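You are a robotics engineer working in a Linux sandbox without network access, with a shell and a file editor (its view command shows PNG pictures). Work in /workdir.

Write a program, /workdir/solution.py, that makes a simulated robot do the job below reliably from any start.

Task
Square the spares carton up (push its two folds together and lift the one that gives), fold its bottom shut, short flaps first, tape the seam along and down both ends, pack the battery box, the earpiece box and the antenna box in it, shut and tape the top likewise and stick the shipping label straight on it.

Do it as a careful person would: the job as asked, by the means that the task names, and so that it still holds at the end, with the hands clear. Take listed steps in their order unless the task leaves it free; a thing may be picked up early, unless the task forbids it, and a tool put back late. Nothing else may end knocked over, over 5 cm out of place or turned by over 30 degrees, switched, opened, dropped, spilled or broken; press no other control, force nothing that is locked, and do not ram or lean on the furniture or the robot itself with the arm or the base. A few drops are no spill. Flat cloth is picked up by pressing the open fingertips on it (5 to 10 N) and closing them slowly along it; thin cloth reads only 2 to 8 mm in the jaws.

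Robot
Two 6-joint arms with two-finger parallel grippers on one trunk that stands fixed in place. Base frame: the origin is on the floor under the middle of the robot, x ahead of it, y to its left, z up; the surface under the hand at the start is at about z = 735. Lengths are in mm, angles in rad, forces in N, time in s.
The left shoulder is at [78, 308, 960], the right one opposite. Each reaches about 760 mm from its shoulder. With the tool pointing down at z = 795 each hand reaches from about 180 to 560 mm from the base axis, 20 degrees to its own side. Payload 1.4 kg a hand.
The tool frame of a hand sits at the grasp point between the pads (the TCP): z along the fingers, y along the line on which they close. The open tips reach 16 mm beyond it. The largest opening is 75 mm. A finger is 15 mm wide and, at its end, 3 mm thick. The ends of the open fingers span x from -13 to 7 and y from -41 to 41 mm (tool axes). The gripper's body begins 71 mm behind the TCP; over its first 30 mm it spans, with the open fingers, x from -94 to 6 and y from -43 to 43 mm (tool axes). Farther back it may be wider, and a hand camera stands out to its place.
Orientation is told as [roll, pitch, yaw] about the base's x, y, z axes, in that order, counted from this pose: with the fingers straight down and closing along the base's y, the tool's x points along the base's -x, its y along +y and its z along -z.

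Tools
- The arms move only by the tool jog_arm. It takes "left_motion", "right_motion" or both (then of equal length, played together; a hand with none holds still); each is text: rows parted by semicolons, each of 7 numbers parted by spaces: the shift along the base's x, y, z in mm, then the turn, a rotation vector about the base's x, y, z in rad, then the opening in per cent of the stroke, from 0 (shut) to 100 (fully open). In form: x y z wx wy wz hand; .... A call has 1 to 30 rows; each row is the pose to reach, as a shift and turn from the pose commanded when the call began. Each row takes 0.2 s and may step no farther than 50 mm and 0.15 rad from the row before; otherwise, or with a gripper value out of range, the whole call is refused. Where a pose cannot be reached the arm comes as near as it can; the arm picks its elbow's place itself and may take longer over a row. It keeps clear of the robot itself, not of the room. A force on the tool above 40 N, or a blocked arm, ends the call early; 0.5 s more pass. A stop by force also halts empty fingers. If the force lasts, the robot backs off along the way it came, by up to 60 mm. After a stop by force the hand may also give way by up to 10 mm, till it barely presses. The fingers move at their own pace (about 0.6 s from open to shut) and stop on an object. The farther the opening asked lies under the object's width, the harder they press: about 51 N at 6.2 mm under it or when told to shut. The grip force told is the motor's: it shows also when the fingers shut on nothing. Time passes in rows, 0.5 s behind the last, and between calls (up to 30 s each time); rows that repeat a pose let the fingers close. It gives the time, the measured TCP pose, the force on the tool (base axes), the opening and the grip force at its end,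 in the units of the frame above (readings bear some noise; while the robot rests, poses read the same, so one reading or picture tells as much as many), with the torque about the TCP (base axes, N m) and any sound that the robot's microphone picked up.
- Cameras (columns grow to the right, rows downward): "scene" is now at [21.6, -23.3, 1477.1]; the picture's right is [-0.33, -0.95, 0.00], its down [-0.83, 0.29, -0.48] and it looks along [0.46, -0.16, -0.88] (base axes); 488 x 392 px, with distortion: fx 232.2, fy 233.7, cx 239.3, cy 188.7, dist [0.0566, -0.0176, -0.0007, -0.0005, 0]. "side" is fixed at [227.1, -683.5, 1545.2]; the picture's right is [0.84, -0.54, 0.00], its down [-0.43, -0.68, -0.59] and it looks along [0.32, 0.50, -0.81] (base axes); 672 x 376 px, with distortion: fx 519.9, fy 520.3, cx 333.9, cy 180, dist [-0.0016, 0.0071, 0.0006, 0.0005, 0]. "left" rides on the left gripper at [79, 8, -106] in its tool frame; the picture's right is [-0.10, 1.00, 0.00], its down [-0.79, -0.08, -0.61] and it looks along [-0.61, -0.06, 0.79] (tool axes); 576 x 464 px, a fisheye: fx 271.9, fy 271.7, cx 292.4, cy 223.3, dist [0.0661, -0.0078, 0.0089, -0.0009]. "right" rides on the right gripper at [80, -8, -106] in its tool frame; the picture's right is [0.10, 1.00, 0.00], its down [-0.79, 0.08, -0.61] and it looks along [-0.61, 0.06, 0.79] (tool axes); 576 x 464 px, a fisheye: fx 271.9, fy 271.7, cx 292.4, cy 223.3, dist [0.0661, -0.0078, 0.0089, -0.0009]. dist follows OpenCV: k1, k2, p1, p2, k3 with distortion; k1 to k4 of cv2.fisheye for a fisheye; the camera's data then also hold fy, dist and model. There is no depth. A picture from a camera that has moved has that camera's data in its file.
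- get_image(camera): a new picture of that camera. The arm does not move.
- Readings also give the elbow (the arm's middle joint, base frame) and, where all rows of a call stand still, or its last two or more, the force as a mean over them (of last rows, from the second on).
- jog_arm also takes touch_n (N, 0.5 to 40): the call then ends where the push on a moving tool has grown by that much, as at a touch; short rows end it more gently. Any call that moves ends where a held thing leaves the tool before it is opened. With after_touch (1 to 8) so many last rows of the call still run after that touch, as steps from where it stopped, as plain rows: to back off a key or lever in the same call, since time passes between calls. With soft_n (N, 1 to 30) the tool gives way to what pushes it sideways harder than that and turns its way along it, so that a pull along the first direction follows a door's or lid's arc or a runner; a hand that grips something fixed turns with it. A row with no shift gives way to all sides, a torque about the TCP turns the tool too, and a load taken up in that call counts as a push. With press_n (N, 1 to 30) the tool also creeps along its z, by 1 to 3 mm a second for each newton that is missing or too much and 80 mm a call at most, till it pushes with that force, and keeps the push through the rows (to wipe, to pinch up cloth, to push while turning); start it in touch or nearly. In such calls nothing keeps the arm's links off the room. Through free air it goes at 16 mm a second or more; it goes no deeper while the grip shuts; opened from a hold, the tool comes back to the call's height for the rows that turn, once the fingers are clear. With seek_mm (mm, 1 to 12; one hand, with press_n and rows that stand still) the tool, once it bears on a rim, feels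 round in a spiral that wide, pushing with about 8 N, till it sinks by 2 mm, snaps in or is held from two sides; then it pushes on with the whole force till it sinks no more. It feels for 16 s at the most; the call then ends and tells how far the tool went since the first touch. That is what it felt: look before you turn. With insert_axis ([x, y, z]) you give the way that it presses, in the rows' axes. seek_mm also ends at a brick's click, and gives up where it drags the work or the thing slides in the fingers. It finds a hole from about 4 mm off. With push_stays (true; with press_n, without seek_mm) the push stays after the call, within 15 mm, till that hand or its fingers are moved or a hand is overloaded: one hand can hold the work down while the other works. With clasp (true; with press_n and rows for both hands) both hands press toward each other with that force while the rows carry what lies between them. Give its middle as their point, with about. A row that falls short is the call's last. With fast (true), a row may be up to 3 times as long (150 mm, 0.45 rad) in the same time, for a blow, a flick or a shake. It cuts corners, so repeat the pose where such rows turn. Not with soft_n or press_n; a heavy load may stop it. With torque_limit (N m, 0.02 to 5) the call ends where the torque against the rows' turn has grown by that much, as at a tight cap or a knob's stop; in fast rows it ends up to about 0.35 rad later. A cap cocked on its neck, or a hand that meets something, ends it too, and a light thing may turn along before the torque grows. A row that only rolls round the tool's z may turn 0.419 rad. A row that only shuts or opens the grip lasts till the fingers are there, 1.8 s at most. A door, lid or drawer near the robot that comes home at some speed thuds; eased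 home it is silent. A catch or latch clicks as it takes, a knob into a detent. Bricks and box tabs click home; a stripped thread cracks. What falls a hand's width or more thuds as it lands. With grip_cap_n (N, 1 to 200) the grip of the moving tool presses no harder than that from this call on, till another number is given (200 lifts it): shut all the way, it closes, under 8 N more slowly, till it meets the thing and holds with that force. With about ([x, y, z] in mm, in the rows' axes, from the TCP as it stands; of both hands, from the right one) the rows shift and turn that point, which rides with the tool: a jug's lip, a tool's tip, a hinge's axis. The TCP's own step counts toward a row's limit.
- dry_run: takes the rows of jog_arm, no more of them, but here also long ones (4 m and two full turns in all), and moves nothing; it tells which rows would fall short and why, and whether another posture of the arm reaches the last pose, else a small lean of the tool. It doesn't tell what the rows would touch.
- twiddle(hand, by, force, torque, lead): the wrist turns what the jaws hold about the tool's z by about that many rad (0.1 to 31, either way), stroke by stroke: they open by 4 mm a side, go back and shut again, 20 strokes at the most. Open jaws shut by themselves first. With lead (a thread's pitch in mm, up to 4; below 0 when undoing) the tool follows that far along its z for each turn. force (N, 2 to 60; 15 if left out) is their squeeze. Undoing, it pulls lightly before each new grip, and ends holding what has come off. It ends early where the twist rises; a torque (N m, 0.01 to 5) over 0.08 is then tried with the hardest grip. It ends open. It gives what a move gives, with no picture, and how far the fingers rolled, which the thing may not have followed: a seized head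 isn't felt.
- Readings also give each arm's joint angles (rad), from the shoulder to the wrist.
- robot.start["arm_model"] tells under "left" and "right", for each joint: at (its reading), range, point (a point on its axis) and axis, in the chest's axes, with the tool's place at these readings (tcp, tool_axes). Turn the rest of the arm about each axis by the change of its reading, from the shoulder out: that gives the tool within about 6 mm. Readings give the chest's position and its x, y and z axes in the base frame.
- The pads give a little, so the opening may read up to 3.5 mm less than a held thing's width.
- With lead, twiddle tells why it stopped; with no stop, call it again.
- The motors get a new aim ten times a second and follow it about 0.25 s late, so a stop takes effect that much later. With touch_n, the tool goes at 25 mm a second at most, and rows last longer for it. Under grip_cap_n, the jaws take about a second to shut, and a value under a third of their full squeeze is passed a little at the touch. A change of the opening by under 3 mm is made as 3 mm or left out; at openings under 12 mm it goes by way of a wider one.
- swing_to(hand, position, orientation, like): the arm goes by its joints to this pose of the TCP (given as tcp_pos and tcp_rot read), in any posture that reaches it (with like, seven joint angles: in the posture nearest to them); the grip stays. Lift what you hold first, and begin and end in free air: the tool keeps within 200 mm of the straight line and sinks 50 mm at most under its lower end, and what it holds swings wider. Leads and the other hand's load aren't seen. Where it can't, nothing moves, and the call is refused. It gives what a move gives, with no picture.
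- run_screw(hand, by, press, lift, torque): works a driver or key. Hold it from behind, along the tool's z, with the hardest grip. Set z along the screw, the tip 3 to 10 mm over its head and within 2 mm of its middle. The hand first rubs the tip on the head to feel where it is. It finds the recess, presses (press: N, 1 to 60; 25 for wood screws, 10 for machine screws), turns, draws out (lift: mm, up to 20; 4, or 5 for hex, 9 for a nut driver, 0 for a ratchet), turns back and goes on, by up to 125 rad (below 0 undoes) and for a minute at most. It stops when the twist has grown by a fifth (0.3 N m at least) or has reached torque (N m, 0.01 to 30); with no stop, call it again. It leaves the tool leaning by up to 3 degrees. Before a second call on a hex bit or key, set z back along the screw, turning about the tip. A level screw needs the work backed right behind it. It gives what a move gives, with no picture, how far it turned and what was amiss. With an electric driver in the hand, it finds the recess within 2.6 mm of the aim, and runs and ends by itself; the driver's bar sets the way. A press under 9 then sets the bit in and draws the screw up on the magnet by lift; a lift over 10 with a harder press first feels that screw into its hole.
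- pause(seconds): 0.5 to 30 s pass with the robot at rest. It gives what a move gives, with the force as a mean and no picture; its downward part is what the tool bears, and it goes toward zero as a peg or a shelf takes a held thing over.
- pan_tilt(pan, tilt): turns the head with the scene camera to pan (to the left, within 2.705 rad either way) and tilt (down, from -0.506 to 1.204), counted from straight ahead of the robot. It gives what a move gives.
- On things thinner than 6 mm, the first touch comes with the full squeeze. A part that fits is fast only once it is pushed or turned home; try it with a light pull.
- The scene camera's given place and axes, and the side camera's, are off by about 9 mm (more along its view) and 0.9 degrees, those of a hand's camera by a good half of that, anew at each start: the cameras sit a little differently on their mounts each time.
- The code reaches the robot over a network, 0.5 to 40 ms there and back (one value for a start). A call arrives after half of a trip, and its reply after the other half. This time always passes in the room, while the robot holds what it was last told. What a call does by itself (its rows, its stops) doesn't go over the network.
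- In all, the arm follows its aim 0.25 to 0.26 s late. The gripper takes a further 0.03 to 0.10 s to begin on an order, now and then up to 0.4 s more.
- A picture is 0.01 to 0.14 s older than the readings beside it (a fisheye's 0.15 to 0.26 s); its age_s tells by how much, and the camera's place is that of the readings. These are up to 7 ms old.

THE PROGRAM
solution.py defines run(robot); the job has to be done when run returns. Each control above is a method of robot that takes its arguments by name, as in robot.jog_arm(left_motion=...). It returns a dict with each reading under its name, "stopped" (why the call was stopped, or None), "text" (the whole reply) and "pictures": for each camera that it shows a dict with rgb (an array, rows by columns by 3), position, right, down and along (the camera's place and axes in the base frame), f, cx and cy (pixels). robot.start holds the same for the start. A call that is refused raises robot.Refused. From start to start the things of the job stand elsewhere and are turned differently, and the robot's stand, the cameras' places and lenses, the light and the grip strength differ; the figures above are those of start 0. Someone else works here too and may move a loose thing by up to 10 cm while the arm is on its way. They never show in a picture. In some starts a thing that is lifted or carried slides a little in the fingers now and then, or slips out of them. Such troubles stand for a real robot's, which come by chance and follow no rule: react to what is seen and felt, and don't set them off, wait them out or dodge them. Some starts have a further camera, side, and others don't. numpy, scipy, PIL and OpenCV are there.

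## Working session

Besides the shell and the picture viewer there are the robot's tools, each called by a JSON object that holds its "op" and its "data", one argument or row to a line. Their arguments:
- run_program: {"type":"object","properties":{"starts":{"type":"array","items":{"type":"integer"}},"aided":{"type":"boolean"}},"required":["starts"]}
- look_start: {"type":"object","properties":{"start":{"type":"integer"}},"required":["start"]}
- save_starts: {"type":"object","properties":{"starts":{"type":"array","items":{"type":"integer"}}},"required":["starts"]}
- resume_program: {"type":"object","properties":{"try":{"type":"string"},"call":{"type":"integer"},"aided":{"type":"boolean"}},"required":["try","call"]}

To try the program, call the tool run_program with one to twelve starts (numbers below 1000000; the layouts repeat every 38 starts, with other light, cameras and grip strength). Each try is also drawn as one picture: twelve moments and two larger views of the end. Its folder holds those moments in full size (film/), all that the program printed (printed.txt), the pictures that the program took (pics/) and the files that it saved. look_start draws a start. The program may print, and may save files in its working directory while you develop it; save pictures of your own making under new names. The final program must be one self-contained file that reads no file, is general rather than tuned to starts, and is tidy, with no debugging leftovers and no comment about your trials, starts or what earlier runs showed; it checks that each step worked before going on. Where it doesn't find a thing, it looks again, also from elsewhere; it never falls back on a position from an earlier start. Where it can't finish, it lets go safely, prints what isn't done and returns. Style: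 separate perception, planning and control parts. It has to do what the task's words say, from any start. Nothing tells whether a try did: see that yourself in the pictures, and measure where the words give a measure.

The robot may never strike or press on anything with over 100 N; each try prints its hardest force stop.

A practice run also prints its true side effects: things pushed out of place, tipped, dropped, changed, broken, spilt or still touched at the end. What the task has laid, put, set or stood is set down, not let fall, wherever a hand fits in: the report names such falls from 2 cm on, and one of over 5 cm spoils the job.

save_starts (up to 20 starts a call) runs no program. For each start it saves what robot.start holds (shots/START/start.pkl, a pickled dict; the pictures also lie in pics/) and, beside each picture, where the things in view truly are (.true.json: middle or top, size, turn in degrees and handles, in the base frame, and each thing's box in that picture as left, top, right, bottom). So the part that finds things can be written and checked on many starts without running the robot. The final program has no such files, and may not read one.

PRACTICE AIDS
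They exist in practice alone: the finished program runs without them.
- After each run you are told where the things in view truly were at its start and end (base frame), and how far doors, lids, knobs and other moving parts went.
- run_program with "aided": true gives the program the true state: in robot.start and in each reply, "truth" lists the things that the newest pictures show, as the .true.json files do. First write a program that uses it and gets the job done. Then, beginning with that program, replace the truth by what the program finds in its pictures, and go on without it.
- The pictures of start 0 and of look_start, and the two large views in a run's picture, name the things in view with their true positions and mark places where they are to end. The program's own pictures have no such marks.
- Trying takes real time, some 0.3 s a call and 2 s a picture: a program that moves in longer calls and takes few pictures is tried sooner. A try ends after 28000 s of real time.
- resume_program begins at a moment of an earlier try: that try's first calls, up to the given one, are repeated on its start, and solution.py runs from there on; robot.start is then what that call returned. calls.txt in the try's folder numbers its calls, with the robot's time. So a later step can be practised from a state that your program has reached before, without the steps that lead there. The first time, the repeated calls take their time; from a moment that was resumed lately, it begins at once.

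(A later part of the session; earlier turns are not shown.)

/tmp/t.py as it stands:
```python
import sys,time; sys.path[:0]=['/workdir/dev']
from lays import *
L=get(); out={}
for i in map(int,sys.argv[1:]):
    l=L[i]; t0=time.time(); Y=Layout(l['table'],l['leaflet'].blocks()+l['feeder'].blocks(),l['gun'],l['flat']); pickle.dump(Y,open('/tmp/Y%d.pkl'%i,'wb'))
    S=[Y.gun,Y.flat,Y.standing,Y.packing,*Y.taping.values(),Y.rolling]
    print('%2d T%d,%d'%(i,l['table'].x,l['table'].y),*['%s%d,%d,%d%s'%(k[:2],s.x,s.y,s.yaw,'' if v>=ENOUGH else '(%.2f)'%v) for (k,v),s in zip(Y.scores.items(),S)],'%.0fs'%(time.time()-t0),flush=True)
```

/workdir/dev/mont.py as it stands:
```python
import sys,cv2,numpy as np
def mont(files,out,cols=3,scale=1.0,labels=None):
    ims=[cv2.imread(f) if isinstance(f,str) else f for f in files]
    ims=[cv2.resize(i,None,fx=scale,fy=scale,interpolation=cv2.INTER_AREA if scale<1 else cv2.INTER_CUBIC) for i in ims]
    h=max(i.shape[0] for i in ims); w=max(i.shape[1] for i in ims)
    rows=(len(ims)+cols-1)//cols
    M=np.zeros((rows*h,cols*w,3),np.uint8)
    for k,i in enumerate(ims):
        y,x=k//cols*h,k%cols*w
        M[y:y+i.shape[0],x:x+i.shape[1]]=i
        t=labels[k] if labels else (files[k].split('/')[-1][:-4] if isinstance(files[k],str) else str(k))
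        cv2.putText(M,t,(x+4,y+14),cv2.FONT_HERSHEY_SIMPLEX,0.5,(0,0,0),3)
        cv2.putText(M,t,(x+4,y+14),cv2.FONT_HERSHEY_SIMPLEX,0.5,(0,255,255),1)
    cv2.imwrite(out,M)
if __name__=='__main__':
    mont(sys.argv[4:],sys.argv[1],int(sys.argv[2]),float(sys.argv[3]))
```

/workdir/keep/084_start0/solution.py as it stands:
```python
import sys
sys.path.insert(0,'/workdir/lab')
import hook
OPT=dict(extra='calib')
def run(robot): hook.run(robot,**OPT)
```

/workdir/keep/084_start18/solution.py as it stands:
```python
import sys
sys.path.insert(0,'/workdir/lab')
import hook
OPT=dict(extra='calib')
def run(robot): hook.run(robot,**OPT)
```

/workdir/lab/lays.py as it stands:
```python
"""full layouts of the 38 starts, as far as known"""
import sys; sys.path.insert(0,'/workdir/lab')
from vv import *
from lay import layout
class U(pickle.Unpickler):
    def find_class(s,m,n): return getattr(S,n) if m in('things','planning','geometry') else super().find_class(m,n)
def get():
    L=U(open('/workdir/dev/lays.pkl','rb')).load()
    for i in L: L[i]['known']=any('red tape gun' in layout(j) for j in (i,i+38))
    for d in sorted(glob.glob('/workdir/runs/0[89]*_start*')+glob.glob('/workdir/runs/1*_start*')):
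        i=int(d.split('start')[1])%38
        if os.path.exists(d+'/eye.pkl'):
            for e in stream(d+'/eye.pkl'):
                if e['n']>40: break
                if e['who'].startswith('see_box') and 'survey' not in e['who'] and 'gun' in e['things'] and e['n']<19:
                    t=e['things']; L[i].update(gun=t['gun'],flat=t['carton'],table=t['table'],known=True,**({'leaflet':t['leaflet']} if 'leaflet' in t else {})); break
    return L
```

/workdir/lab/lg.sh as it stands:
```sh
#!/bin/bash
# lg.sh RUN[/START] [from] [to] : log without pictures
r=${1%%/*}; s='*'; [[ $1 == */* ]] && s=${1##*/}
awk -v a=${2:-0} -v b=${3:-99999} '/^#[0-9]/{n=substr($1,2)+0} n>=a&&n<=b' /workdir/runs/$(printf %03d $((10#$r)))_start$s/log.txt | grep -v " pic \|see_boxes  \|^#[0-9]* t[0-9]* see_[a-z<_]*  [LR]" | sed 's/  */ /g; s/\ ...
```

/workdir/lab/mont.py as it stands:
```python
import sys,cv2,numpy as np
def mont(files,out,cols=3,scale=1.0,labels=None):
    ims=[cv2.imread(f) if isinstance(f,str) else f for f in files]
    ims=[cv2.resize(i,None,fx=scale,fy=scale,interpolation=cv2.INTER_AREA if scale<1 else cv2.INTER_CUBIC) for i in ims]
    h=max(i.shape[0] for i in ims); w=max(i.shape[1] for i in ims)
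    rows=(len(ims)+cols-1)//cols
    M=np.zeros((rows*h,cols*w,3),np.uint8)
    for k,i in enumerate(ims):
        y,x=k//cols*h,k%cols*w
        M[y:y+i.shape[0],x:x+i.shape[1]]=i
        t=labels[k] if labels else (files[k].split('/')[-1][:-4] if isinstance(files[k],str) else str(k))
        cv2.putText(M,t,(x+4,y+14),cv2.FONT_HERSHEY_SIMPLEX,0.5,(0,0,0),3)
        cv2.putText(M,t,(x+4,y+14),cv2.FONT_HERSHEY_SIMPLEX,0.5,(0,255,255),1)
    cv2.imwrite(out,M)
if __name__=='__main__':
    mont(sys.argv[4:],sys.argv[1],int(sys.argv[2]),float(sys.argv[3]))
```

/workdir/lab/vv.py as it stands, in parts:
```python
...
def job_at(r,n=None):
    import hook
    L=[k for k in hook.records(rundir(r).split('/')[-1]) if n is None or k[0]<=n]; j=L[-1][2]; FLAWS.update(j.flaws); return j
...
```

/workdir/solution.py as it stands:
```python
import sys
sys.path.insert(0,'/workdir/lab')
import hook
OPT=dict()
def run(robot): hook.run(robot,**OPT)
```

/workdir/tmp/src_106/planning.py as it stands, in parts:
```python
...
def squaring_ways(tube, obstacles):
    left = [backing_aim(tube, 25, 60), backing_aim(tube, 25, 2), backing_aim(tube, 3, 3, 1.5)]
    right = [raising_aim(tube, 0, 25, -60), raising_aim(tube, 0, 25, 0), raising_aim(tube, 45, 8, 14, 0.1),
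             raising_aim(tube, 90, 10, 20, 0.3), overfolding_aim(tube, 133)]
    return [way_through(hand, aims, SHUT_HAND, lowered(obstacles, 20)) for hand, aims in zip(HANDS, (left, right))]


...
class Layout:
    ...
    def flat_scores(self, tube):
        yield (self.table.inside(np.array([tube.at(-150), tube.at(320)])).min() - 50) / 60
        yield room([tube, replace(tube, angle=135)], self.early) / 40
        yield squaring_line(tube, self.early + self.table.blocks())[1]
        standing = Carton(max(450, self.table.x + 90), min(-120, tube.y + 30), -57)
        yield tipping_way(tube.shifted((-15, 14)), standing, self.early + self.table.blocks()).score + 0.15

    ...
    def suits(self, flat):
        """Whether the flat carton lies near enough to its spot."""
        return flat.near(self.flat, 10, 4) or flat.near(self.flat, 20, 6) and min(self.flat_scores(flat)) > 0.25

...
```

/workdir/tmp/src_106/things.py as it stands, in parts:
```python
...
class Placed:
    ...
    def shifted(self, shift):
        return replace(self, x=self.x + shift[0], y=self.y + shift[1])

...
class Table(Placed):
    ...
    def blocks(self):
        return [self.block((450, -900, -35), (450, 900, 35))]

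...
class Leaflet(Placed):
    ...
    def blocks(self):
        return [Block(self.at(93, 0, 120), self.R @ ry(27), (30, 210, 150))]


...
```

```bash
cd /workdir; cat src/control.py; cat src/eyes.py
```

```text
from planning import *

# ======================================================================================================================
# Control
# ======================================================================================================================

STIFFNESS = 1000 * vec(80, 80, 80, 10, 10, 10)          # of the joints, in N mm for one rad
MOST_BEND = 0.4                                         # a joint that lags by more counts as blocked
RESTS = {'left': (vec(330, 380, 1000), vec(200, 560, 1000)), 'right': (vec(300, -540, 1000), vec(130, -640, 1000))}


class Load:
    """In tool axes: the point that a hand pushes with, and the balance point, weight and balls of what it holds."""

    def __init__(self, point=ZERO, balance=ZERO, weight=0.0, balls=None):
        self.point, self.balance, self.weight, self.balls = point, balance, weight, balls

    def wrench(self, R, push):
        lift = self.weight * EZ
        return np.r_[push + lift, np.cross(R @ self.point, push) + np.cross(R @ self.balance, lift)]


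class Arms:
    """Moves the arms. Their joints are springs, so a hand exerts a force by being sent beyond where it is to be."""

    def __init__(self, robot):
        self.robot, self.state = robot, robot.start
        self.things, self.sounds, self.unsure = {}, '', set(HANDS)
        self.sent, self.aims, self.loads = {}, {}, dict.fromkeys(HANDS, Load())
        for hand in HANDS:
            self.accept(hand, min(100.0, self.width(hand) / STROKE))

    def accept(self, hand, grip):
        """Takes the place where a hand is for the place where it was sent."""
        self.sent[hand], self.aims[hand] = self.reading(hand), Aim(*self.pose(hand), grip, ZERO)

    def reading(self, hand):
        turn = Rotation.from_euler('xyz', self.state[hand + '_tcp_rot']).as_matrix()
        return vec(*self.state[hand + '_tcp_pos']), turn @ DOWN

    def pose(self, hand):
        return tool_pose(hand, self.joints(hand))

    def point(self, hand, in_tool=TIP * EZ):
        p, R = self.pose(hand)
        return p + R @ in_tool

    def joints(self, hand):
        return true_joints(hand, *self.reading(hand))

    def width(self, hand):
        return self.state[hand + '_width']

    def force(self, hand):
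        """What the hand exerts, by how far its joints are bent."""
        joints, R, load = self.joints(hand), self.pose(hand)[1], self.loads[hand]
        levers = jacobian(hand, joints).T
        torques = STIFFNESS * (true_joints(hand, *self.sent[hand]) - joints) - levers @ load.wrench(R, ZERO)
        levers = levers[:, :3] + np.cross(levers[:, 3:], R @ load.point)
        trust = vec(1, 1, 1, 6, 6, 6)
        return np.linalg.lstsq(levers * trust[:, None], torques * trust, rcond=None)[0]

    def tool(self, hand, grip=None):
        return tool_balls(self.width(hand) / STROKE if grip is None else grip, self.loads[hand].balls)

    def balls(self, hands, extra):
        covers = [arm_balls(hand, self.joints(hand), self.tool(hand)) for hand in hands]
        middles, radii = (np.concatenate(part) for part in zip(*covers))
        return Balls(middles, radii + extra * np.where(radii > 30, 1.5, 1))

    def obstacles(self, *without):
        return [block for name, thing in self.things.items() if name not in without for block in thing.blocks()]

    def around(self, hand, *without):
        """What a hand that works alone has to keep clear of."""
        return self.obstacles(*without) + [self.balls([OTHER[hand]], 15)]

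    def command(self, hand, aim):
        """The pose to send for an aim."""
        joints, margin = solve(hand, aim.p, aim.R)
        if margin < -0.12:
            raise Failed(f'the {hand} hand cannot reach {aim.p.round()}')
        bends = jacobian(hand, joints).T @ self.loads[hand].wrench(aim.R, aim.push) / STIFFNESS
        joints = joints + bends / max(1, np.abs(bends).max() / MOST_BEND)
        motors = np.clip(joints - FLAWS[hand].angles, LOWEST + vec(0, 0, 0.25, 0, 0, 0) + 0.01, HIGHEST - 0.01)
        p, R = tool_pose(hand, motors)
        return p - FLAWS[hand].shift, R

    def call(self, control, **arguments):
        try:
            self.state = getattr(self.robot, control)(**arguments)
        except self.robot.Refused as refusal:
            raise Failed(f'{control} was refused: {refusal}') from refusal
        self.sounds += f" {self.state.get('heard', '')}"

    def pause(self, seconds):
        self.call('pause', seconds=seconds)

    def play(self, aims, **options):
        """Plays lists of aims of equal length, one list for a hand."""
        rows = [{hand: (self.command(hand, aim), aim) for hand, aim in zip(aims, now)} for now in zip(*aims.values())]
        while rows:
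            rows = list(self.bridged(rows))
            rows = rows[self.send(rows[:30], options):]

    def bridged(self, rows):
        """The rows, with more between them where a step would be too long."""
        last = self.sent
        for row in rows:
            parts = 1 + int(max(max(norm(p - last[hand][0]) / 48, norm(rotvec(R @ last[hand][1].T)) / 0.145)
                                for hand, ((p, R), _) in row.items()))
            for part in range(1, parts + 1):
                yield {hand: (between(last[hand], pose, part / parts), aim) for hand, (pose, aim) in row.items()}
            last = {hand: pose for hand, (pose, _) in row.items()}

    def send(self, rows, options):
        """Plays rows and tells how many are done with. A hold that is lost on the way is for the caller to check.

        After a stop, a hand counts as sent to where it was; so does an idle hand that sags then.
        """
        def text(hand, pose, aim):
            p, R = self.sent[hand]
            return ' '.join(f'{number:.4f}' for number in (*pose[0] - p, *rotvec(pose[1] @ R.T), aim.grip))

        motions = {hand + '_motion': '; '.join(text(hand, *row[hand]) for row in rows) for hand in rows[0]}
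        idle = {hand: self.reading(hand) for hand in HANDS if hand not in rows[0]}
        self.call('jog_arm', **motions, **options)
        short = next((f'{key}: {value}' for key, value in self.state.items() if 'out of reach' in key), None)
        trouble = self.state['stopped'] or short
        if not trouble:
            for hand, (pose, aim) in rows[-1].items():
                self.sent[hand], self.aims[hand] = pose, aim
            return len(rows)
        number = re.search(r'row (\d+)', trouble)
        done = int(number[1]) if number else 1
        for hand, (_, aim) in rows[done - 1].items():
            self.accept(hand, aim.grip)
        self.sent.update({hand: was for hand, was in idle.items() if norm(self.reading(hand)[0] - was[0]) > 4})
        self.unsure.update(HANDS)
        if 'left the tool' in trouble:
            return max(done - 1, 1)
        lack = re.search(r'short by ([\d.]+) mm and ([\d.]+) rad', trouble)
        if lack and float(lack[1]) < 8 and float(lack[2]) < 0.12:
            return done
        raise Stopped(f'a move ended early: {trouble}')

    def go(self, step=25.0, turn=0.1, rise=4.0, cap=None, **hands):
        """Straight moves through aims, for one hand or both in step. step, turn, rise: mm, rad and N for a row."""
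        ways = {hand: [way] if isinstance(way, Aim) else list(way) for hand, way in hands.items()}
        rows = {hand: [self.aims[hand]] for hand in ways}
        for i in range(max(map(len, ways.values()))):
            legs = {hand: (rows[hand][-1], way[:i + 1][-1].after(rows[hand][-1])) for hand, way in ways.items()}
            count = 1 + int(0.999 * max(max(norm(b.p - a.p) / step, norm(rotvec(b.R @ a.R.T)) / turn,
                                            norm(b.push - a.push) / rise) for a, b in legs.values()))
            for hand, (a, b) in legs.items():
                rows[hand] += [Aim(*between((a.p, a.R), (b.p, b.R), share), b.grip, a.push + (b.push - a.push) * share)
                               for share in np.arange(1, count + 1) / count]
        self.play({hand: aims[1:] for hand, aims in rows.items()}, **({'grip_cap_n': cap} if cap else {}))

    def jaws(self, hand, *grips, cap=None):
        self.go(cap=cap, **{hand: [Aim(grip=grip) for grip in grips]})

    def travel(self, hand, goal, step=45.0, turn=0.14):
        """Takes a hand through free air to an aim, round what stands in the way."""
        last = self.aims[hand]
        goal = replace(goal.after(last), push=ZERO)
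        self.command(hand, goal)
        way = route(hand, solve(hand, last.p, last.R)[0], solve(hand, goal.p, goal.R)[0],
                    self.tool(hand, max(last.grip, goal.grip)), self.around(hand))
        if way is None:
            raise Failed(f'the {hand} arm has no free way to {goal.p.round()}')
        fine = np.vstack([np.linspace(a, b, 60) for a, b in zip(way, way[1:])])
        p, R = tool_pose(hand, fine)
        lengths = np.maximum(norm(np.diff(p, axis=0)) / step, norm(np.diff(R.reshape(-1, 9), axis=0)) / 1.414 / turn)
        passed = np.r_[0, np.cumsum(lengths)]
        marks = np.linspace(0, passed[-1], int(passed[-1]) + 2)[1:]
        joints = np.column_stack([np.interp(marks, passed, angles) for angles in fine.T])
        self.play({hand: [Aim(*tool_pose(hand, row), goal.grip, ZERO) for row in joints]})

    def rest(self, hands=HANDS, wide=False):
        """Takes the hands out of the head camera's view, the one with more room first."""
        def room_of(hand):
            return clearance(hand, self.joints(hand), self.tool(hand), self.obstacles())

        for hand in sorted(hands, key=room_of, reverse=True):
            goal = Aim(RESTS[hand][wide], attitude(20, 0))
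            if norm(self.aims[hand].p - goal.p) > 1:
                self.travel(hand, goal)
            if hand in self.unsure:
                p, R = self.command(hand, self.aims[hand])
                self.call('swing_to', hand=hand, position=p.tolist(), like=list(self.state[hand + '_joint angles']),
                          orientation=Rotation.from_matrix(R @ DOWN).as_euler('xyz').tolist())
                self.sent[hand] = p, R
                self.unsure.remove(hand)

    def at_rest(self, hand):
        return min(norm(self.aims[hand].p - rest) for rest in RESTS[hand]) < 10

    def relax(self):
        """Ends the push of both hands, where they have got to."""
        busy = {hand: Aim(*self.pose(hand), push=ZERO) for hand in HANDS if not self.at_rest(hand)}
        if busy:
            self.go(**busy)

    def release(self, hand):
        """Opens a hand where it is, unless it is shut on nothing."""
        if self.width(hand) > 1:
            aim = replace(self.aims[hand], grip=np.clip(self.width(hand) / STROKE + 15, 60, 100))
            self.send([{hand: (self.sent[hand], aim)}] * 3, {'grip_cap_n': 200})

    def draw_back(self, hand):
        """Draws a hand back and up as far as it can reach."""
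        self.loads[hand] = Load()
        for choices in (((45, 10), (30, 0)), ((15, 60), (15, 30))):
            aim = self.aims[hand]
            goals = [aim.p - back * aim.R[:, 2] + up * EZ for back, up in choices]
            goals = [p for p in goals if ease(hand, p[None, None], aim.R[None, None], self.tool(hand), [])[0] > 0]
            if goals:
                self.go(step=15, **{hand: Aim(goals[0])})
from perception import *
from control import *

# ======================================================================================================================
# Looking
# ======================================================================================================================

GAZES = ((-0.08, 1.15), (-0.4, 1.05), (0.25, 1.1))      # the head's pan and tilt, in rad


class Eyes:
    """Takes pictures and looks for things in them, from other poses if need be."""

    def __init__(self, robot, arms):
        self.robot, self.arms, self.gaze = robot, arms, None
        self.mounts, self.shades, self.doubted = {}, {}, {}

    def picture(self, gaze=GAZES[0]):
        if gaze != self.gaze:
            self.arms.call('pan_tilt', pan=gaze[0], tilt=gaze[1])
            self.gaze = gaze
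        data = self.robot.get_image(camera='scene')['pictures']['scene']
        return self.develop('scene', data, self.arms.balls(HANDS, 13))

    def hand_picture(self, hand):
        p, R = self.arms.pose(hand)
        data = carried(self.robot.get_image(camera=hand)['pictures'][hand], self.arms.reading(hand), (p, R))
        fingers = self.arms.tool(hand)[len(HAND_BALLS):]
        return self.develop(hand, data, Balls(p + fingers[:, :3] @ R.T, fingers[:, 3]))

    def develop(self, camera, data, arms):
        """A camera's first pictures tell the table's shade, for later ones that show little of the table."""
        shades = self.shades.setdefault(camera, [])
        picture = Picture(data, arms, self.mounts.get(camera), np.median(shades[:10], 0) if len(shades) > 2 else None)
        shades.append(picture.shade)
        return picture

    def search(self, finder, hands=HANDS):
        """What the finder makes of a picture, with these hands out of the way; None if no view shows it."""
        for wide in (False, True)[:1 + bool(hands)]:
            self.arms.rest(hands, wide)
            for gaze in GAZES:
                found = finder(self.picture(gaze))
                if found is not None:
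                    return found
        return None

    def look_at(self, hand, point, outward, distance, aside=0.4):
        """A picture that a hand takes of a point of a surface."""
        way = looking_way(hand, point, outward, self.arms.around(hand), distance, aside)
        self.arms.travel(hand, workable(way, 'take a look').aim(0, 100))
        return self.hand_picture(hand)

    def find(self, name, finder):
        return self.note(name, self.search(finder))

    def note(self, name, thing):
        """Notes where a thing was found, for the arms to keep clear of it."""
        if thing is None:
            raise Failed(f'the {name} was not found')
        self.arms.things[name] = thing
        return thing

    def calibrate_head(self):
        self.arms.rest()
        mounts = [mount for mount in (find_mount(self.picture(gaze)) for gaze in GAZES[::-1]) if mount]
        if mounts:
            shifts, turns = zip(*mounts)
            self.mounts['scene'] = np.mean(shifts, 0), Rotation.from_matrix(turns).mean().as_matrix()

    def calibrate_arm(self, hand, see_flat):
        """Measures how an arm differs from its readings, by views of the flat carton from its hand."""
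        arms, flat, views = self.arms, see_flat(), []
        for aim in viewing_aims(hand, flat, arms.around(hand)):
            with suppress(Failed):
                arms.travel(hand, aim)
                views.append((self.hand_picture(hand), arms.reading(hand)))
        if not see_flat().near(flat, 5, 1.5):
            raise Failed('the carton was moved')
        found = fit_arm(hand, views, flat) if views else None
        if found is None:
            raise Failed(f'the {hand} arm could not be measured')
        FLAWS[hand], self.mounts[hand] = found
        arms.aims[hand] = Aim(*arms.pose(hand)).after(arms.aims[hand])

    def confirm(self, name, hand=None):
        """With a hand about to take it: makes sure that nobody has moved a thing, unless a new look has shown that."""
        thing, doubted = self.arms.things[name], self.doubted.pop(name, None)
        if doubted and doubted.near(thing, 15, 10):
            return
        if has_moved(self.hand_picture(hand) if hand else self.picture(), thing, self.arms.things['table']):
            self.doubted[name] = thing
            raise Failed(f'the {name} is not where it was')
```

```bash
cd /workdir; export OMP_NUM_THREADS=1 PYTHONPATH=$PYTHONPATH:lab:tmp; for t in ends labels tapes; do echo "== $t"; timeout 300 python3 lab/$t.py 106 2>&1 | cut -c1-220 | tail -24; done
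```

```text
== ends
battery box 10 [42.3 72.9 65.5 71.7 49.3 55.8 50.3 55.9] [2.1 5.2 1.7 5.6 3.9 3.5 3.7 3.2] [46.1 84.6 68.7 85.1 58.8 66.1 59.5 65.4]
earpiece box 10 [43.6 72.5 65.9 72.2 44.2 50.6 46.2 51.3] [1.5 3.7 1.9 3.7 3.  4.4 2.  4. ] [46.5 77.8 69.7 77.  48.2 54.3 48.6 55.3]
antenna box 9 [44.  76.7 67.  76.5 48.9 59.1 50.3 60.3] [1.2 2.7 1.1 2.5 1.2 1.9 1.1 1.5] [46.9 80.9 69.5 80.1 50.7 62.1 52.3 62.1]
== labels
== tapes
106/1 #221 B climb 2mm 0° 1/-57 0/-37 0/-14 1/-11 | top -10..3 | down 3mm 0° -1/-17 1/-35 1/-52 4/-53  snap38 
106/1 #474 U climb 2mm 0° 2/-43 0/-37 0/-18 1/-13 | top -7..5 | down 2mm 0° 1/-22 4/-32 4/-40 5/-40  snap41 
106/18 #259 B climb 0mm 1° 0/-49 0/-35 -1/-12 0/-4 | top -18..1 | down 2mm 0° -7/-21 -3/-36 0/-54 1/-57  snap38 
106/2 #222 B climb 1mm 0° 0/-50 -4/-33 -3/-12 -1/-2 | top -16..1 | down 2mm 0° -6/-23 -3/-38 -1/-53 1/-56  snap41 
106/2 #480 U climb 1mm 0° 4/-39 2/-31 2/-12 2/-8 | top -26..3 | down 2mm 0° -3/-25 1/-38 0/-44 1/-44  snap38 
106/31 #216 B climb 2mm -1° 7/-53 6/-38 5/-16 9/-11 | top -22..1 | down 1mm 1° -9/-22 -5/-37 -2/-52 -1/-57  snap38 
106/31 #477 U climb 2mm 0° 2/-41 1/-33 -4/-15 -3/-10 | top -29..1 | down 2mm 0° -8/-22 -3/-36 -2/-44 -2/-44  snap41 
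106/34 #277 B climb 2mm 0° 0/-51 -3/-34 -1/-29 3/-8 | top -20..3 | down 2mm 0° -4/-25 -1/-36 1/-52 2/-56  snap41 
106/34 #519 U climb 1mm 0° -1/-43 0/-32 -4/-13 -4/-8 | top -12..0 | down 0mm 0° -7/-24 -1/-38 2/-42 2/-43  snap38 
106/37 #199 B climb 0mm 0° 1/-51 -3/-39 -2/-16 0/-7 | top -22..2 | down 1mm 1° -7/-20 -2/-37 0/-55 0/-57  snap41 
106/4 #227 B climb 2mm 0° 3/-52 5/-33 3/-9 5/-4 | top -27..4 | down 5mm 0° -12/-19 -6/-33 -1/-51 -1/-56  snap38 
106/5 #221 B climb 21mm 6° -12/-56 -7/-51 -1/-51 -1/-34 0/-11 | top -19..4 | down 3mm 0° -4/-23 -1/-35 0/-53 2/-56  snap41 
106/5 #485 U climb 0mm 0° 4/-41 6/-30 5/-11 5/-7 | top -14..5 | down 0mm 0° -5/-23 -1/-39 2/-45 3/-46  snap38 
106/6 #212 B climb 0mm 0° -1/-54 -3/-37 -1/-12 1/-6 | top -19..4 | down 1mm 0° -5/-23 -2/-35 0/-55 0/-55  snap41 
106/6 #453 U climb 0mm 0° 2/-38 2/-29 0/-11 0/-7 | top -20..3 | down 1mm 0° -5/-23 -1/-37 1/-42 2/-43  snap38 
106/7 #228 B climb 0mm 0° -3/-53 -3/-37 -1/-15 0/-7 | top -20..3 | down 2mm 0° -4/-22 -2/-38 0/-53 2/-57  snap41 
106/7 #479 U climb 0mm 0° 1/-41 0/-34 0/-13 0/-9 | top -15..2 | down 0mm 0° -7/-25 -1/-39 1/-43 2/-44  snap38 
106/8 #220 B climb 1mm 0° -4/-47 -3/-31 -3/-5 | top -30..0 | down 1mm 0° -16/-22 -9/-38 -6/-54 -3/-57  snap38 
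106/8 #461 U climb 0mm 0° -1/-39 0/-30 0/-11 0/-8 | top -28..-1 | down 0mm 0° -12/-23 -7/-38 -5/-44 -4/-45  snap38 
```

```bash
cd /workdir; export OMP_NUM_THREADS=1 PYTHONPATH=$PYTHONPATH:lab:tmp; cat lab/vv.py | head -150; W=170 lab/lg.sh 106/27 76 116 | cut -c1-170 | head -70
```

```text
"""viewing runs"""
import sys,glob,json,pickle,os,io
sys.path.insert(0,'/workdir/lab')
import sol as S
from sol import *
from tru import *
from mont import mont
np.set_printoptions(precision=1,suppress=True,linewidth=200)
def rundir(r):
    a,*b=str(r).split('/'); return glob.glob('/workdir/runs/%03d_start%s'%(int(a),b[0] if b else '*'))[0]
def stream(f):
    f=open(f,'rb')
    while True:
        try: yield pickle.load(f)
        except EOFError: return
def eyes(r):
    d=rundir(r); out={}
    if os.path.exists(d+'/eye.pkl'):
        fs=sorted((f for f in glob.glob(d+'/pics/*.png') if '/000_' not in f),key=lambda f:int(f.split('/')[-1].split('_')[0]))
        L=list(stream(d+'/eye.pkl'))
        for e,f in zip(L[::-1],fs[::-1]): e['file']=f[:-3]; e['id']='%s:%d'%(r,e['n']); out[e['n']]=e
        out=dict(sorted(out.items()))
    return out
def data_of(e):
    f=e['file']; j=dict(e.get('data') or json.load(open(f+'json'))); FLAWS.update(e.get('flaws',{})); j['rgb']=cv2.imread(f+'png')[...,::-1].copy(); return j
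def pic(e,mount='own'): return Picture(data_of(e),e['arms'],e['mount'] if isinstance(mount,str) else mount)
def tr(e,name): return true_thing(S,e['truth'],name)
def draw(P,things=(),scale=2,box=None,points=(),paint=None):
    im=P.rgb.astype(np.uint8)[...,::-1] if paint is None else np.dstack([(255*np.clip(paint,0,1)).astype(np.uint8)]*3)
    im=cv2.resize(im,None,fx=scale,fy=scale,interpolation=cv2.INTER_CUBIC)
    dot=lambda p,c,r=4:cv2.circle(im,tuple((((p+.5)*scale-.5)*4).round().astype(int).tolist()),r,c,-1,cv2.LINE_AA,2)
    for t in things:
        if t is None or isinstance(t,str): continue
        F=t.faces(); (f,c,s),ac,ol=P.edges(F,7.); px=P.camera.project(F[f,c]*(1-s)+F[f,(c+1)%4]*s)
        for p,o in zip(px,ol): dot(p,(0,255,0) if o else (255,255,0))
    for p in points: dot(P.camera.project(np.array(p)),(255,0,255),6)
    if box is not None:
        if len(box)==2:
            c=P.camera.project(np.array(box[0])); r=box[1]; box=(c[0]-r,c[1]-r,c[0]+r,c[1]+r)
        x0,y0,x1,y1=[int(max(v,0)*scale) for v in box]; im=im[y0:y1,x0:x1]
    return im
def shot(i,cam='scene'):
    st=pickle.load(open(f'/workdir/shots/{i}/start.pkl','rb')); return st['pictures'][cam],st
if __name__=='__main__':
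    E=eyes(sys.argv[1]); ns=[int(x) for x in sys.argv[4:]]
    mont([draw(pic(E[n]),[t for k,t in E[n]['things'].items()],float(sys.argv[3])) for n in ns],'/tmp/v.png',int(sys.argv[2]),1,['%d %s'%(n,E[n]['who']) for n in ns])
def arms_of(st):
    A=Arms.__new__(Arms); A.state=st; A.loads=dict.fromkeys(HANDS,Load()); return A.balls(HANDS,13)
def shot_truth(i,cam='scene'): return {t['name']:t for t in json.load(open(glob.glob(f'/workdir/shots/{i}/pics/*{cam}.true.json')[0]))['things']}
def job_at(r,n=None):
    import hook
    L=[k for k in hook.records(rundir(r).split('/')[-1]) if n is None or k[0]<=n]; j=L[-1][2]; FLAWS.update(j.flaws); return j
def all_eyes(first=0):
    for d in sorted(glob.glob('/workdir/runs/*/eye.pkl')):
        r=d.split('/')[-2]
        if int(r[:3])>=first: yield from eyes('%d/%s'%(int(r[:3]),r.split('start')[1])).values()
_US={}
def upic(e):
    """picture with the camera's usual shade"""
    r=e['id'].split(':')[0]; k=(r,e['cam'])
    if k not in _US:
        L=[x for x in eyes(r).values() if x['cam']==e['cam']][:10]; _US[k]=np.median([pic(x).shade for x in L],0)
    return Picture(data_of(e),e['arms'],e['mount'],_US[k])
 SEE gun 377 -652 37.3 | true 372 -658 37.0
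== 2 square the carton up @77 t92 cpu11 real117
 SEE carton 401 -193 -89.7 <1.6 | true 400 -195 -90.0 <2.0
 SEE battery box 414 -2 32.2 | true 413 -3 -147.0
 SEE earpiece box 493 175 7.4 | true 492 173 6.0
 SEE antenna box 277 131 136.0 | true 275 130 -44.0
#82 t102 grip_box L[412 -8 826] F[4 -4 1] w74.9 
#84 t104 grip_box L[413 -9 776] F[0 0 1] w74.9 
#85 t108 grip_box L[413 -9 774] F[2 -1 1] w51.8 
#86 t112 slide_box L[401 139 772] F[5 -3 0] w51.8 
#87 t114 slide_box L[394 141 820] F[2 0 -1] w65.7 
== 2 square the carton up @87 t114 cpu17 real153
 SEE carton 401 -193 -89.5 <1.2 | true 400 -195 -90.0 <2.0
 SEE battery box 399 143 92.4 | true 398 143 -88.0
 SEE earpiece box 493 175 7.1 | true 492 173 6.0
 SEE antenna box 277 131 135.9 | true 275 130 -44.0
#93 t126 drag L[386 -128 803] F[-4 4 0] 
#94 t128 drag R[418 -426 800] F[-1 0 1] 
#96 t130 drag L[386 -130 769] F[0 1 1] R[417 -429 768] F[-2 2 1] 
#97 t131 drag L[384 -129 766] F[0 -1 4] R[417 -428 767] F[-2 1 7] 
#98 t132 drag L[393 -142 769] F[-3 7 6] R[405 -442 766] F[2 2 6] | 407 -205 -94.0 <2.0
#99 t133 drag L[398 -153 770] F[-4 7 6] R[394 -454 765] F[5 2 5] | 409 -216 -97.0 <2.0
#100 t134 drag L[405 -164 771] F[-2 6 4] R[384 -465 765] F[2 2 4] | 412 -227 -101.0 <2.0
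#101 t135 drag L[405 -177 771] F[-2 5 5] R[375 -478 766] F[2 2 6] | 410 -241 -102.0 <2.0
#102 t136 drag L[403 -175 800] F[6 -7 -1] R[376 -477 798] F[0 -1 -1] 
== 2 square the carton up @102 t136 cpu22 real191
 SEE carton 411 -239 -102.1 <1.7 | true 410 -241 -102.0 <2.0
 SEE battery box 399 143 92.6 | true 398 143 -88.0
 SEE earpiece box 493 175 7.0 | true 492 173 6.0
 SEE antenna box 277 131 135.8 | true 275 130 -44.0
!! Trouble: the hands have no room to square the carton up.
== 2 square the carton up @108 t143 cpu26 real217
 SEE carton 411 -238 -102.0 <1.5 | true 410 -241 -102.0 <2.0
 SEE battery box 399 143 92.5 | true 398 143 -88.0
 SEE earpiece box 493 175 7.1 | true 492 173 6.0
 SEE antenna box 277 131 136.0 | true 275 130 -44.0
!! Trouble: the hands have no room to square the carton up.
== 2 square the carton up @112 t143 cpu31 real227
 SEE carton 411 -239 -101.9 <1.2 | true 410 -241 -102.0 <2.0
 SEE battery box 399 143 92.4 | true 398 143 -88.0
 SEE earpiece box 493 175 7.1 | true 492 173 6.0
 SEE antenna box 277 131 135.8 | true 275 130 -44.0
!! Trouble: the hands have no room to square the carton up.
== END @116 t143 cpu35 real240
```

```bash
cd /workdir; export OMP_NUM_THREADS=1 PYTHONPATH=$PYTHONPATH:lab:tmp; python3 lab/build.py; cat > tmp/a1.py <<'E'
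from vv import *
j=job_at('106/27'); L=j.layout
print('flat spot',L.flat,'start',L.start,'aside',L.aside, 'table',L.table)
print({k:v for k,v in j.things.items()})
t=j.things['carton']
print('suits',L.suits(t),list(L.flat_scores(t)),list(L.flat_scores(L.flat)))
for tube in (t,L.flat):
  for name in j.things:
    if name=='carton': continue
    ob=j.things[name].blocks()
    print(name,[[round(w.score,2) for w in squaring_ways(tube.shifted(a*tube.b),ob)] for a in (0,-10,10,-20)])
E
python3 tmp/a1.py; cat lab/labels.py | head -30
```

```text
2989 lines; 0 long
unused globals: []
flat spot Tube(x=405, y=-241.25049207051507, yaw=-100, angle=2.0) start Tube(x=400.3552602662749, y=-192.65564248780663, yaw=-89.87112195197587, angle=2.0) aside Gun(x=373.0829553285999, y=-651.2504920705151, yaw=37) table Table(x=203.0829553285999, y=218.74950792948493, yaw=0.0020469368577582733)
{'table': Table(x=203.0829553285999, y=218.74950792948493, yaw=0.0020469368577582733), 'leaflet': Leaflet(x=692.1330460332516, y=-277.7899770462666, yaw=-0.02387115487092297), 'feeder': Feeder(x=550.79407132213, y=51.24328041279006, yaw=-0.042118291662891404), 'carton': Tube(x=411.1041552718634, y=-238.4663188495899, yaw=-101.97116418998857, angle=1.5307454507509899), 'battery box': Box(x=399.1918453731882, y=143.08233528947918, yaw=92.46687533488706, name='battery box', floor=735.0), 'earpiece box': Box(x=493.31858717588415, y=174.53188370296618, yaw=7.1075488854559135, name='earpiece box', floor=735.0), 'antenna box': Box(x=276.9383795719298, y=130.58929618472118, yaw=135.95367234314497, name='antenna box', floor=735.0), 'gun': Gun(x=376.73138734159835, y=-651.5620453860657, yaw=37.26791012345092)}
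suits True [np.float64(1.52699132359774), np.float64(0.5201689077168756), np.float64(-0.28909721137281963), np.float64(0.6485209128129469)] [np.float64(1.6053655881957747), np.float64(0.44969993625538596), np.float64(0.29661528179585733), np.float64(0.5999614111418237)]
table [[np.float64(0.65), np.float64(0.84)], [np.float64(0.68), np.float64(0.84)], [np.float64(0.61), np.float64(0.84)], [np.float64(0.7), np.float64(0.84)]]
leaflet [[np.float64(0.94), np.float64(1.65)], [np.float64(1.17), np.float64(1.65)], [np.float64(0.71), np.float64(1.65)], [np.float64(1.41), np.float64(1.65)]]
feeder [[np.float64(-0.74), np.float64(1.65)], [np.float64(-0.54), np.float64(1.65)], [np.float64(-0.8), np.float64(1.65)], [np.float64(-0.29), np.float64(1.65)]]
battery box [[np.float64(0.94), np.float64(1.65)], [np.float64(1.17), np.float64(1.65)], [np.float64(0.71), np.float64(1.65)], [np.float64(1.41), np.float64(1.65)]]
earpiece box [[np.float64(0.94), np.float64(1.65)], [np.float64(1.17), np.float64(1.65)], [np.float64(0.71), np.float64(1.65)], [np.float64(1.41), np.float64(1.65)]]
antenna box [[np.float64(0.94), np.float64(1.65)], [np.float64(1.17), np.float64(1.65)], [np.float64(0.71), np.float64(1.65)], [np.float64(1.41), np.float64(1.65)]]
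gun [[np.float64(0.94), np.float64(0.29)], [np.float64(1.17), np.float64(0.42)], [np.float64(0.71), np.float64(0.19)], [np.float64(1.41), np.float64(0.59)]]
table [[np.float64(0.69), np.float64(0.84)], [np.float64(0.71), np.float64(0.84)], [np.float64(0.66), np.float64(0.84)], [np.float64(0.72), np.float64(0.84)]]
leaflet [[np.float64(1.27), np.float64(1.65)], [np.float64(1.5), np.float64(1.65)], [np.float64(1.04), np.float64(1.65)], [np.float64(1.65), np.float64(1.65)]]
feeder [[np.float64(-0.41), np.float64(1.65)], [np.float64(-0.14), np.float64(1.65)], [np.float64(-0.65), np.float64(1.65)], [np.float64(0.3), np.float64(1.65)]]
battery box [[np.float64(1.27), np.float64(1.65)], [np.float64(1.5), np.float64(1.65)], [np.float64(1.04), np.float64(1.65)], [np.float64(1.65), np.float64(1.65)]]
earpiece box [[np.float64(1.27), np.float64(1.65)], [np.float64(1.5), np.float64(1.65)], [np.float64(1.04), np.float64(1.65)], [np.float64(1.65), np.float64(1.65)]]
antenna box [[np.float64(1.27), np.float64(1.65)], [np.float64(1.5), np.float64(1.65)], [np.float64(1.04), np.float64(1.65)], [np.float64(1.65), np.float64(1.65)]]
gun [[np.float64(1.27), np.float64(0.17)], [np.float64(1.5), np.float64(0.28)], [np.float64(1.04), np.float64(-0.07)], [np.float64(1.65), np.float64(0.42)]]
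"""label grips: labels.py RUN..."""
from vv import *
for d in sorted(x for a in sys.argv[1:] for x in glob.glob('/workdir/runs/%03d_*'%int(a))):
    H=list(stream(d+'/hist.pkl')); out=[]; T={}; k=0
    for n,name,kw,r,who in H:
        for t in r.get('truth') or []: T[t['name']]=t
        if who=='label' and name=='jog_arm' and 'left_motion' in kw:
            g=[float(x.split()[-1]) for x in kw['left_motion'].split(';')]
            if g[0]>20 and g[-1]==0: out.append('#%d w%.1f F%s'%(n,r['left_width'],np.array(r['left_wrist_force']).round().astype(int)))
    c=true_carton(S,T); l=true_thing(S,T,'label')
    if out and isinstance(c,Carton): print(d[-11:],*out,'| end',c.local(np.array([l.x,l.y,l.z])),'yaw %.1f'%wrapped(l.yaw-c.yaw,180))
```

```bash
cd /workdir; cat src/things.py; grep -n "^def \|^class \|^[A-Z_, ]* = " src/geometry.py | cut -c1-150
```

```text
from geometry import *

# ======================================================================================================================
# The things of the job
# ======================================================================================================================

TABLE = 735.0
HALF_LONG, HALF_WIDE, FLAP = 123.5, 88.5, 85.0          # the carton's outside
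RIM_BOTTOM_UP, RIM_UPRIGHT = 920.0, 836.0               # height of the upper flaps' creases
SIDES = {'left': -EX, 'right': EX, 'front': -EY, 'back': EY}
SHORT_FLAPS, LONG_FLAPS = ('right', 'left'), ('back', 'front')
BOX_SIZES = {'battery box': (90, 52, 28), 'earpiece box': (70, 50, 32), 'antenna box': (120, 34, 26)}
BOX_SIDES = {'battery box': -1, 'earpiece box': 1, 'antenna box': 0}            # where they go, across the carton
LABEL_LONG, LABEL_WIDE, FEEDER_TOP = 114.0, 76.0, 810.0


def sheet(corner, one_way, other_way):
    return np.array([corner, corner + one_way, corner + one_way + other_way, corner + other_way])


def at_spots(spots, points):
    """Where points of a thing (k, 3) lie when it stands at each of these spots (..., 3: x, y, yaw)."""
    return spots[..., None, :] * vec(1, 1, 0) + TABLE * EZ + points @ rz(-spots[..., 2])


@dataclass(frozen=True)
class Placed:
    """A thing's place on the table. Its own axes are a (along it), b (across it) and z."""
    x: float
    y: float
    yaw: float

    @property
    def xy(self):
        return vec(self.x, self.y)

    @property
    def spot(self):
        return vec(self.x, self.y, self.yaw)

    @property
    def R(self):
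        return rz(self.yaw)

    @property
    def a(self):
        return self.R[:, 0]

    @property
    def b(self):
        return self.R[:, 1]

    @property
    def origin(self):
        return vec(self.x, self.y, TABLE)

    def at(self, along, across=0.0, up=0.0):
        return self.world(vec(along, across, up))

    def world(self, points):
        return self.origin + points @ self.R.T

    def local(self, points):
        return (points - self.origin) @ self.R

    def put(self, spot):
        return replace(self, x=spot.x, y=spot.y, yaw=spot.yaw)

    def shifted(self, shift):
        return replace(self, x=self.x + shift[0], y=self.y + shift[1])

    def toward(self, spot, share):
        x, y = self.xy + (spot.xy - self.xy) * share
        return replace(self, x=x, y=y, yaw=self.yaw + wrapped(spot.yaw - self.yaw) * share)

    def near(self, spot, distance, angle):
        return norm(self.xy - spot.xy) < distance and abs(wrapped(self.yaw - spot.yaw)) < angle

    def block(self, middle, half):
        return Block(self.at(*middle), self.R, half)

    def faces(self):
        return np.concatenate([block.faces() for block in self.blocks()])


@dataclass(frozen=True)
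class Table(Placed):
    """The table, placed by its front left corner."""

    def faces(self):
        return self.world(sheet(ZERO, 300 * EX, -800 * EY))[None]

    def blocks(self):
        return [self.block((450, -900, -35), (450, 900, 35))]

    def inside(self, points):
        """How far points lie from the front and left edges."""
        local = self.local(points)
        return np.minimum(local[..., 0], -local[..., 1])


@dataclass(frozen=True)
class Leaflet(Placed):
    """The leaflet, placed by the middle of its foot; it leans back along a."""

    def faces(self):
        return self.world(sheet(-210 * EY, 420 * EY, vec(67, 0, 132)))[None]

    def blocks(self):
        return [Block(self.at(93, 0, 120), self.R @ ry(27), (30, 210, 150))]


@dataclass(frozen=True)
class Feeder(Placed):
    """The label feeder, placed by the middle of the label that it offers at its end toward -a."""

    def blocks(self):
        return [self.block((26, 0, 37.5), (59, 60, 37.5)), self.block((-45, 0, 75), (12, LABEL_WIDE / 2, 2))]

    def faces(self):
        """Its body, without the label's free end."""
        return self.blocks()[0].faces()


@dataclass(frozen=True)
class Label(Placed):
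    z: float = FEEDER_TOP

    def faces(self):
        corner = vec(-LABEL_LONG / 2, -LABEL_WIDE / 2, self.z - TABLE)
        return self.world(sheet(corner, LABEL_LONG * EX, LABEL_WIDE * EY))[None]

    def blocks(self):
        return [self.block((0, 0, self.z - TABLE), (LABEL_LONG / 2, LABEL_WIDE / 2, 1))]


@dataclass(frozen=True)
class Box(Placed):
    name: str = ''
    floor: float = TABLE

    @property
    def size(self):
        return vec(*BOX_SIZES[self.name])

    def blocks(self):
        return [self.block((0, 0, self.floor - TABLE + self.size[2] / 2), self.size / 2)]


@dataclass(frozen=True)
class Gun(Placed):
    """The tape gun, lying on its side; a points from the handle to the roller and b to the roll and the blade."""
    MIDDLE = 29.0
    ROLL, ROLLER, HANDLE = vec(31, 7.5, 0), vec(140, -49.5, 0), vec(-93, -17, 0)
    GRIP, BALANCE, WEIGHT = vec(-54, -17, -4), vec(33, -5, 0), 4.4
    BALLS = vec((31, 7.5, 0, 58), (140, -49.5, 15, 14), (140, -49.5, -15, 14), (120, -35, 15, 18), (120, -35, -15, 18),
                (92, -25, 0, 30), (-90, -17, 0, 18), (-115, -17, 0, 18), (-140, -17, 0, 18))

    @property
    def origin(self):
        return vec(self.x, self.y, TABLE + self.MIDDLE)

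    def blocks(self):
        return [self.block(self.HANDLE, (60, 11, 16)), Disc(self.world(self.ROLL), 55, self.MIDDLE),
                self.block((112, -35, 0), (42, 28, self.MIDDLE))]

    def faces(self):
        """The handle and the roll."""
        rim = self.ROLL + 24 * EZ + 55 * rz(np.arange(14) * 30.0)[:, :, 0]
        top = [[self.ROLL + 24 * EZ, *rim[i:i + 3]] for i in range(0, 12, 2)]
        side = [sheet(rim[i], rim[i + 1] - rim[i], -48 * EZ) for i in range(12)]
        return np.concatenate([self.blocks()[0].faces(), self.world(np.array(top + side))])


@dataclass(frozen=True)
class Tube(Placed):
    """The carton as it lies, placed by the middle of the long wall on the table; its top flaps point along b.

    Its short walls lean toward a and rise by the angle: that is 2 when it is flat and 90 when it is square.
    """
    angle: float = 2.0
    HALF_FLOOR, WALL, HALF_DEEP = 120.0, 170.0, 136.0

    def section(self):
        """The corners of its outside, from the fold at -a round by the table."""
        rise = vec(cos(self.angle), 0, sin(self.angle)) * self.WALL + vec(0, 0, 7)
        foot = vec(self.HALF_FLOOR + 3 * sin(self.angle), 0, 0)
        return np.array([-foot, foot, foot + rise, -foot + rise])

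    def faces(self):
        corners = self.section() - self.HALF_DEEP * EY
        sides = np.roll(corners, -1, 0) - corners
        return self.world(np.array([sheet(c, side, 2 * self.HALF_DEEP * EY) for c, side in zip(corners, sides)]))

    def blocks(self):
        low, high = self.section().min(0), self.section().max(0)
        return [self.block((low + high) / 2, (high - low) / 2 + self.HALF_DEEP * EY)]


@dataclass(frozen=True)
class Carton(Placed):
    """The carton as it stands, placed by the middle of its rim, with the angles of its upper flaps.

    A flap stands up at 0 and lies flat at 90. The skew turns the short walls out of square.
    """
    rim: float = RIM_BOTTOM_UP
    skew: float = 0.0
    left: float = 0.0
    right: float = 0.0
    front: float = 0.0
    back: float = 0.0

    @property
    def origin(self):
        return vec(self.x, self.y, self.rim)

    @property
    def play(self):
        """About how far it may be out of square: a taped bottom or folded flaps hold it."""
        return 4.0 if self.rim == RIM_BOTTOM_UP and self.left + self.right < 120 else 0.5

    def crease(self, side):
        """The middle of a flap's crease, axes there (outward, along it, up), and its half length."""
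        short = side in SHORT_FLAPS
        outward = self.R @ rz(self.skew * short) @ SIDES[side]
        reach = self.R @ rz(self.skew * (not short)) @ SIDES[side] * ((HALF_LONG if short else HALF_WIDE) - 2)
        middle = self.origin + reach + (-2 if short else 2) * EZ
        return middle, frame(EZ, outward), HALF_WIDE if short else HALF_LONG

    def wall(self, side):
        middle, R, half = self.crease(side)
        height = middle[2] - TABLE
        return Block(middle - height / 2 * EZ, R, (2, half, height / 2))

    def flap(self, side):
        middle, R, half = self.crease(side)
        R = R @ ry(-getattr(self, side))
        return Block(middle + R[:, 2] * FLAP / 2, R, (2, half - 4, FLAP / 2))

    def blocks(self, without=()):
        return [part(side) for side in SIDES if side not in without for part in (self.wall, self.flap)]

    def body(self):
        """The carton up to its rim, as one block."""
        height = self.rim + 4 - TABLE
        return self.block((0, 0, 4 - height / 2), (HALF_LONG, HALF_WIDE, height / 2))

    def faces(self):
        return np.array([block.faces()[1] for block in self.blocks()] + [self.body().faces()[4]])

    def shut(self):
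        return replace(self, left=90, right=90, front=90, back=90)
21:EX, EY, EZ = np.eye(3)
22:ZERO = np.zeros(3)
23:DOWN = np.diag([-1.0, 1.0, -1.0])                       # tool axes with the fingers straight down
24:AHEAD = np.array([[0, 0, 1.0], [0, 1, 0], [-1, 0, 0]])  # tool axes with all joints at zero
25:HANDS = ('left', 'right')
26:OTHER = {'left': 'right', 'right': 'left'}
27:ARM_FOOT = {'left': np.array([60.0, 300.0, 960.0]), 'right': np.array([60.0, -300.0, 960.0])}
28:LOWEST = np.array([-2.58, -1.535, -1.535, -1.535, -1.535, -2.059])
29:HIGHEST = np.array([2.58, 2.059, 1.483, 1.535, 1.535, 2.059])
30:UPPER_ARM, FOREARM, FOREARM_BEND = 264.0, np.hypot(245, 60), np.arctan2(60, 245)
31:TIP = 16.0                                              # from the TCP to the fingertips
32:HAND_CAMERA = np.array([79.0, 0.0, -106.0])             # in tool axes
33:STROKE = 0.75                                           # mm of opening for one per cent
36:class Failed(Exception):
40:class Stopped(Failed):
45:class Flaw:
51:FLAWS = dict.fromkeys(HANDS, Flaw(np.zeros(6), ZERO))   # as far as they have been measured
54:def vec(*numbers):
58:def norm(v):
62:def unit(v):
66:def sin(angle):
70:def cos(angle):
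74:def ramp(value, low, high):
78:def heading(v):
82:def wrapped(angle, period=360):
86:def spin(axis, radians):
89:    R = np.zeros(np.shape(radians) + (3, 3))
95:def rx(angle):
99:def ry(angle):
103:def rz(angle):
107:def from_rotvec(v):
111:def rotvec(R):
115:def frame(z, x):
122:def attitude(tilt, toward, roll=0.0):
127:def grid(*choices):
132:def between(a, b, share):
137:def outline(faces, count=10):
143:def links(hand, joints):
145:    R = spin(2, joints[..., 0])
147:    R = R @ spin(1, joints[..., 1])
149:    R = R @ spin(1, joints[..., 2])
151:    R = R @ spin(1, joints[..., 3])
153:    R = R @ spin(2, -joints[..., 4]) @ spin(0, joints[..., 5])
157:def tool_pose(hand, joints):
161:def solve(hand, p, R):
165:    M = spin(2, -swing) @ R @ AHEAD.T
179:def true_joints(hand, p, R):
184:def jacobian(hand, joints):
193:def beyond(points, half):
199:class Block:
222:class Disc:
233:class Balls:
244:PLATFORM = Block((-32, 0, 593), np.eye(3), (200, 390, 300))
245:MAST = Block((0, 0, 1250), np.eye(3), (50, 50, 350))
246:HAND_BALLS = vec((-44, 0, -200, 42), (-44, 0, -150, 42), (-66, 0, -92, 42), (-26, 0, -92, 42),
248:FINGER_BALLS = vec((-3, 2, 9, 8), (-8, 5, -8, 13), (-18, 9, -32, 20), (-34, 12, -58, 26), (-7, 17, -62, 16),
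250:ARM_RADII = vec(40, 40, 40, 40, 37, 37, 37, 37, 40, 39)
253:def tool_balls(grip, held=None):
259:def arm_balls(hand, joints, tool):
```

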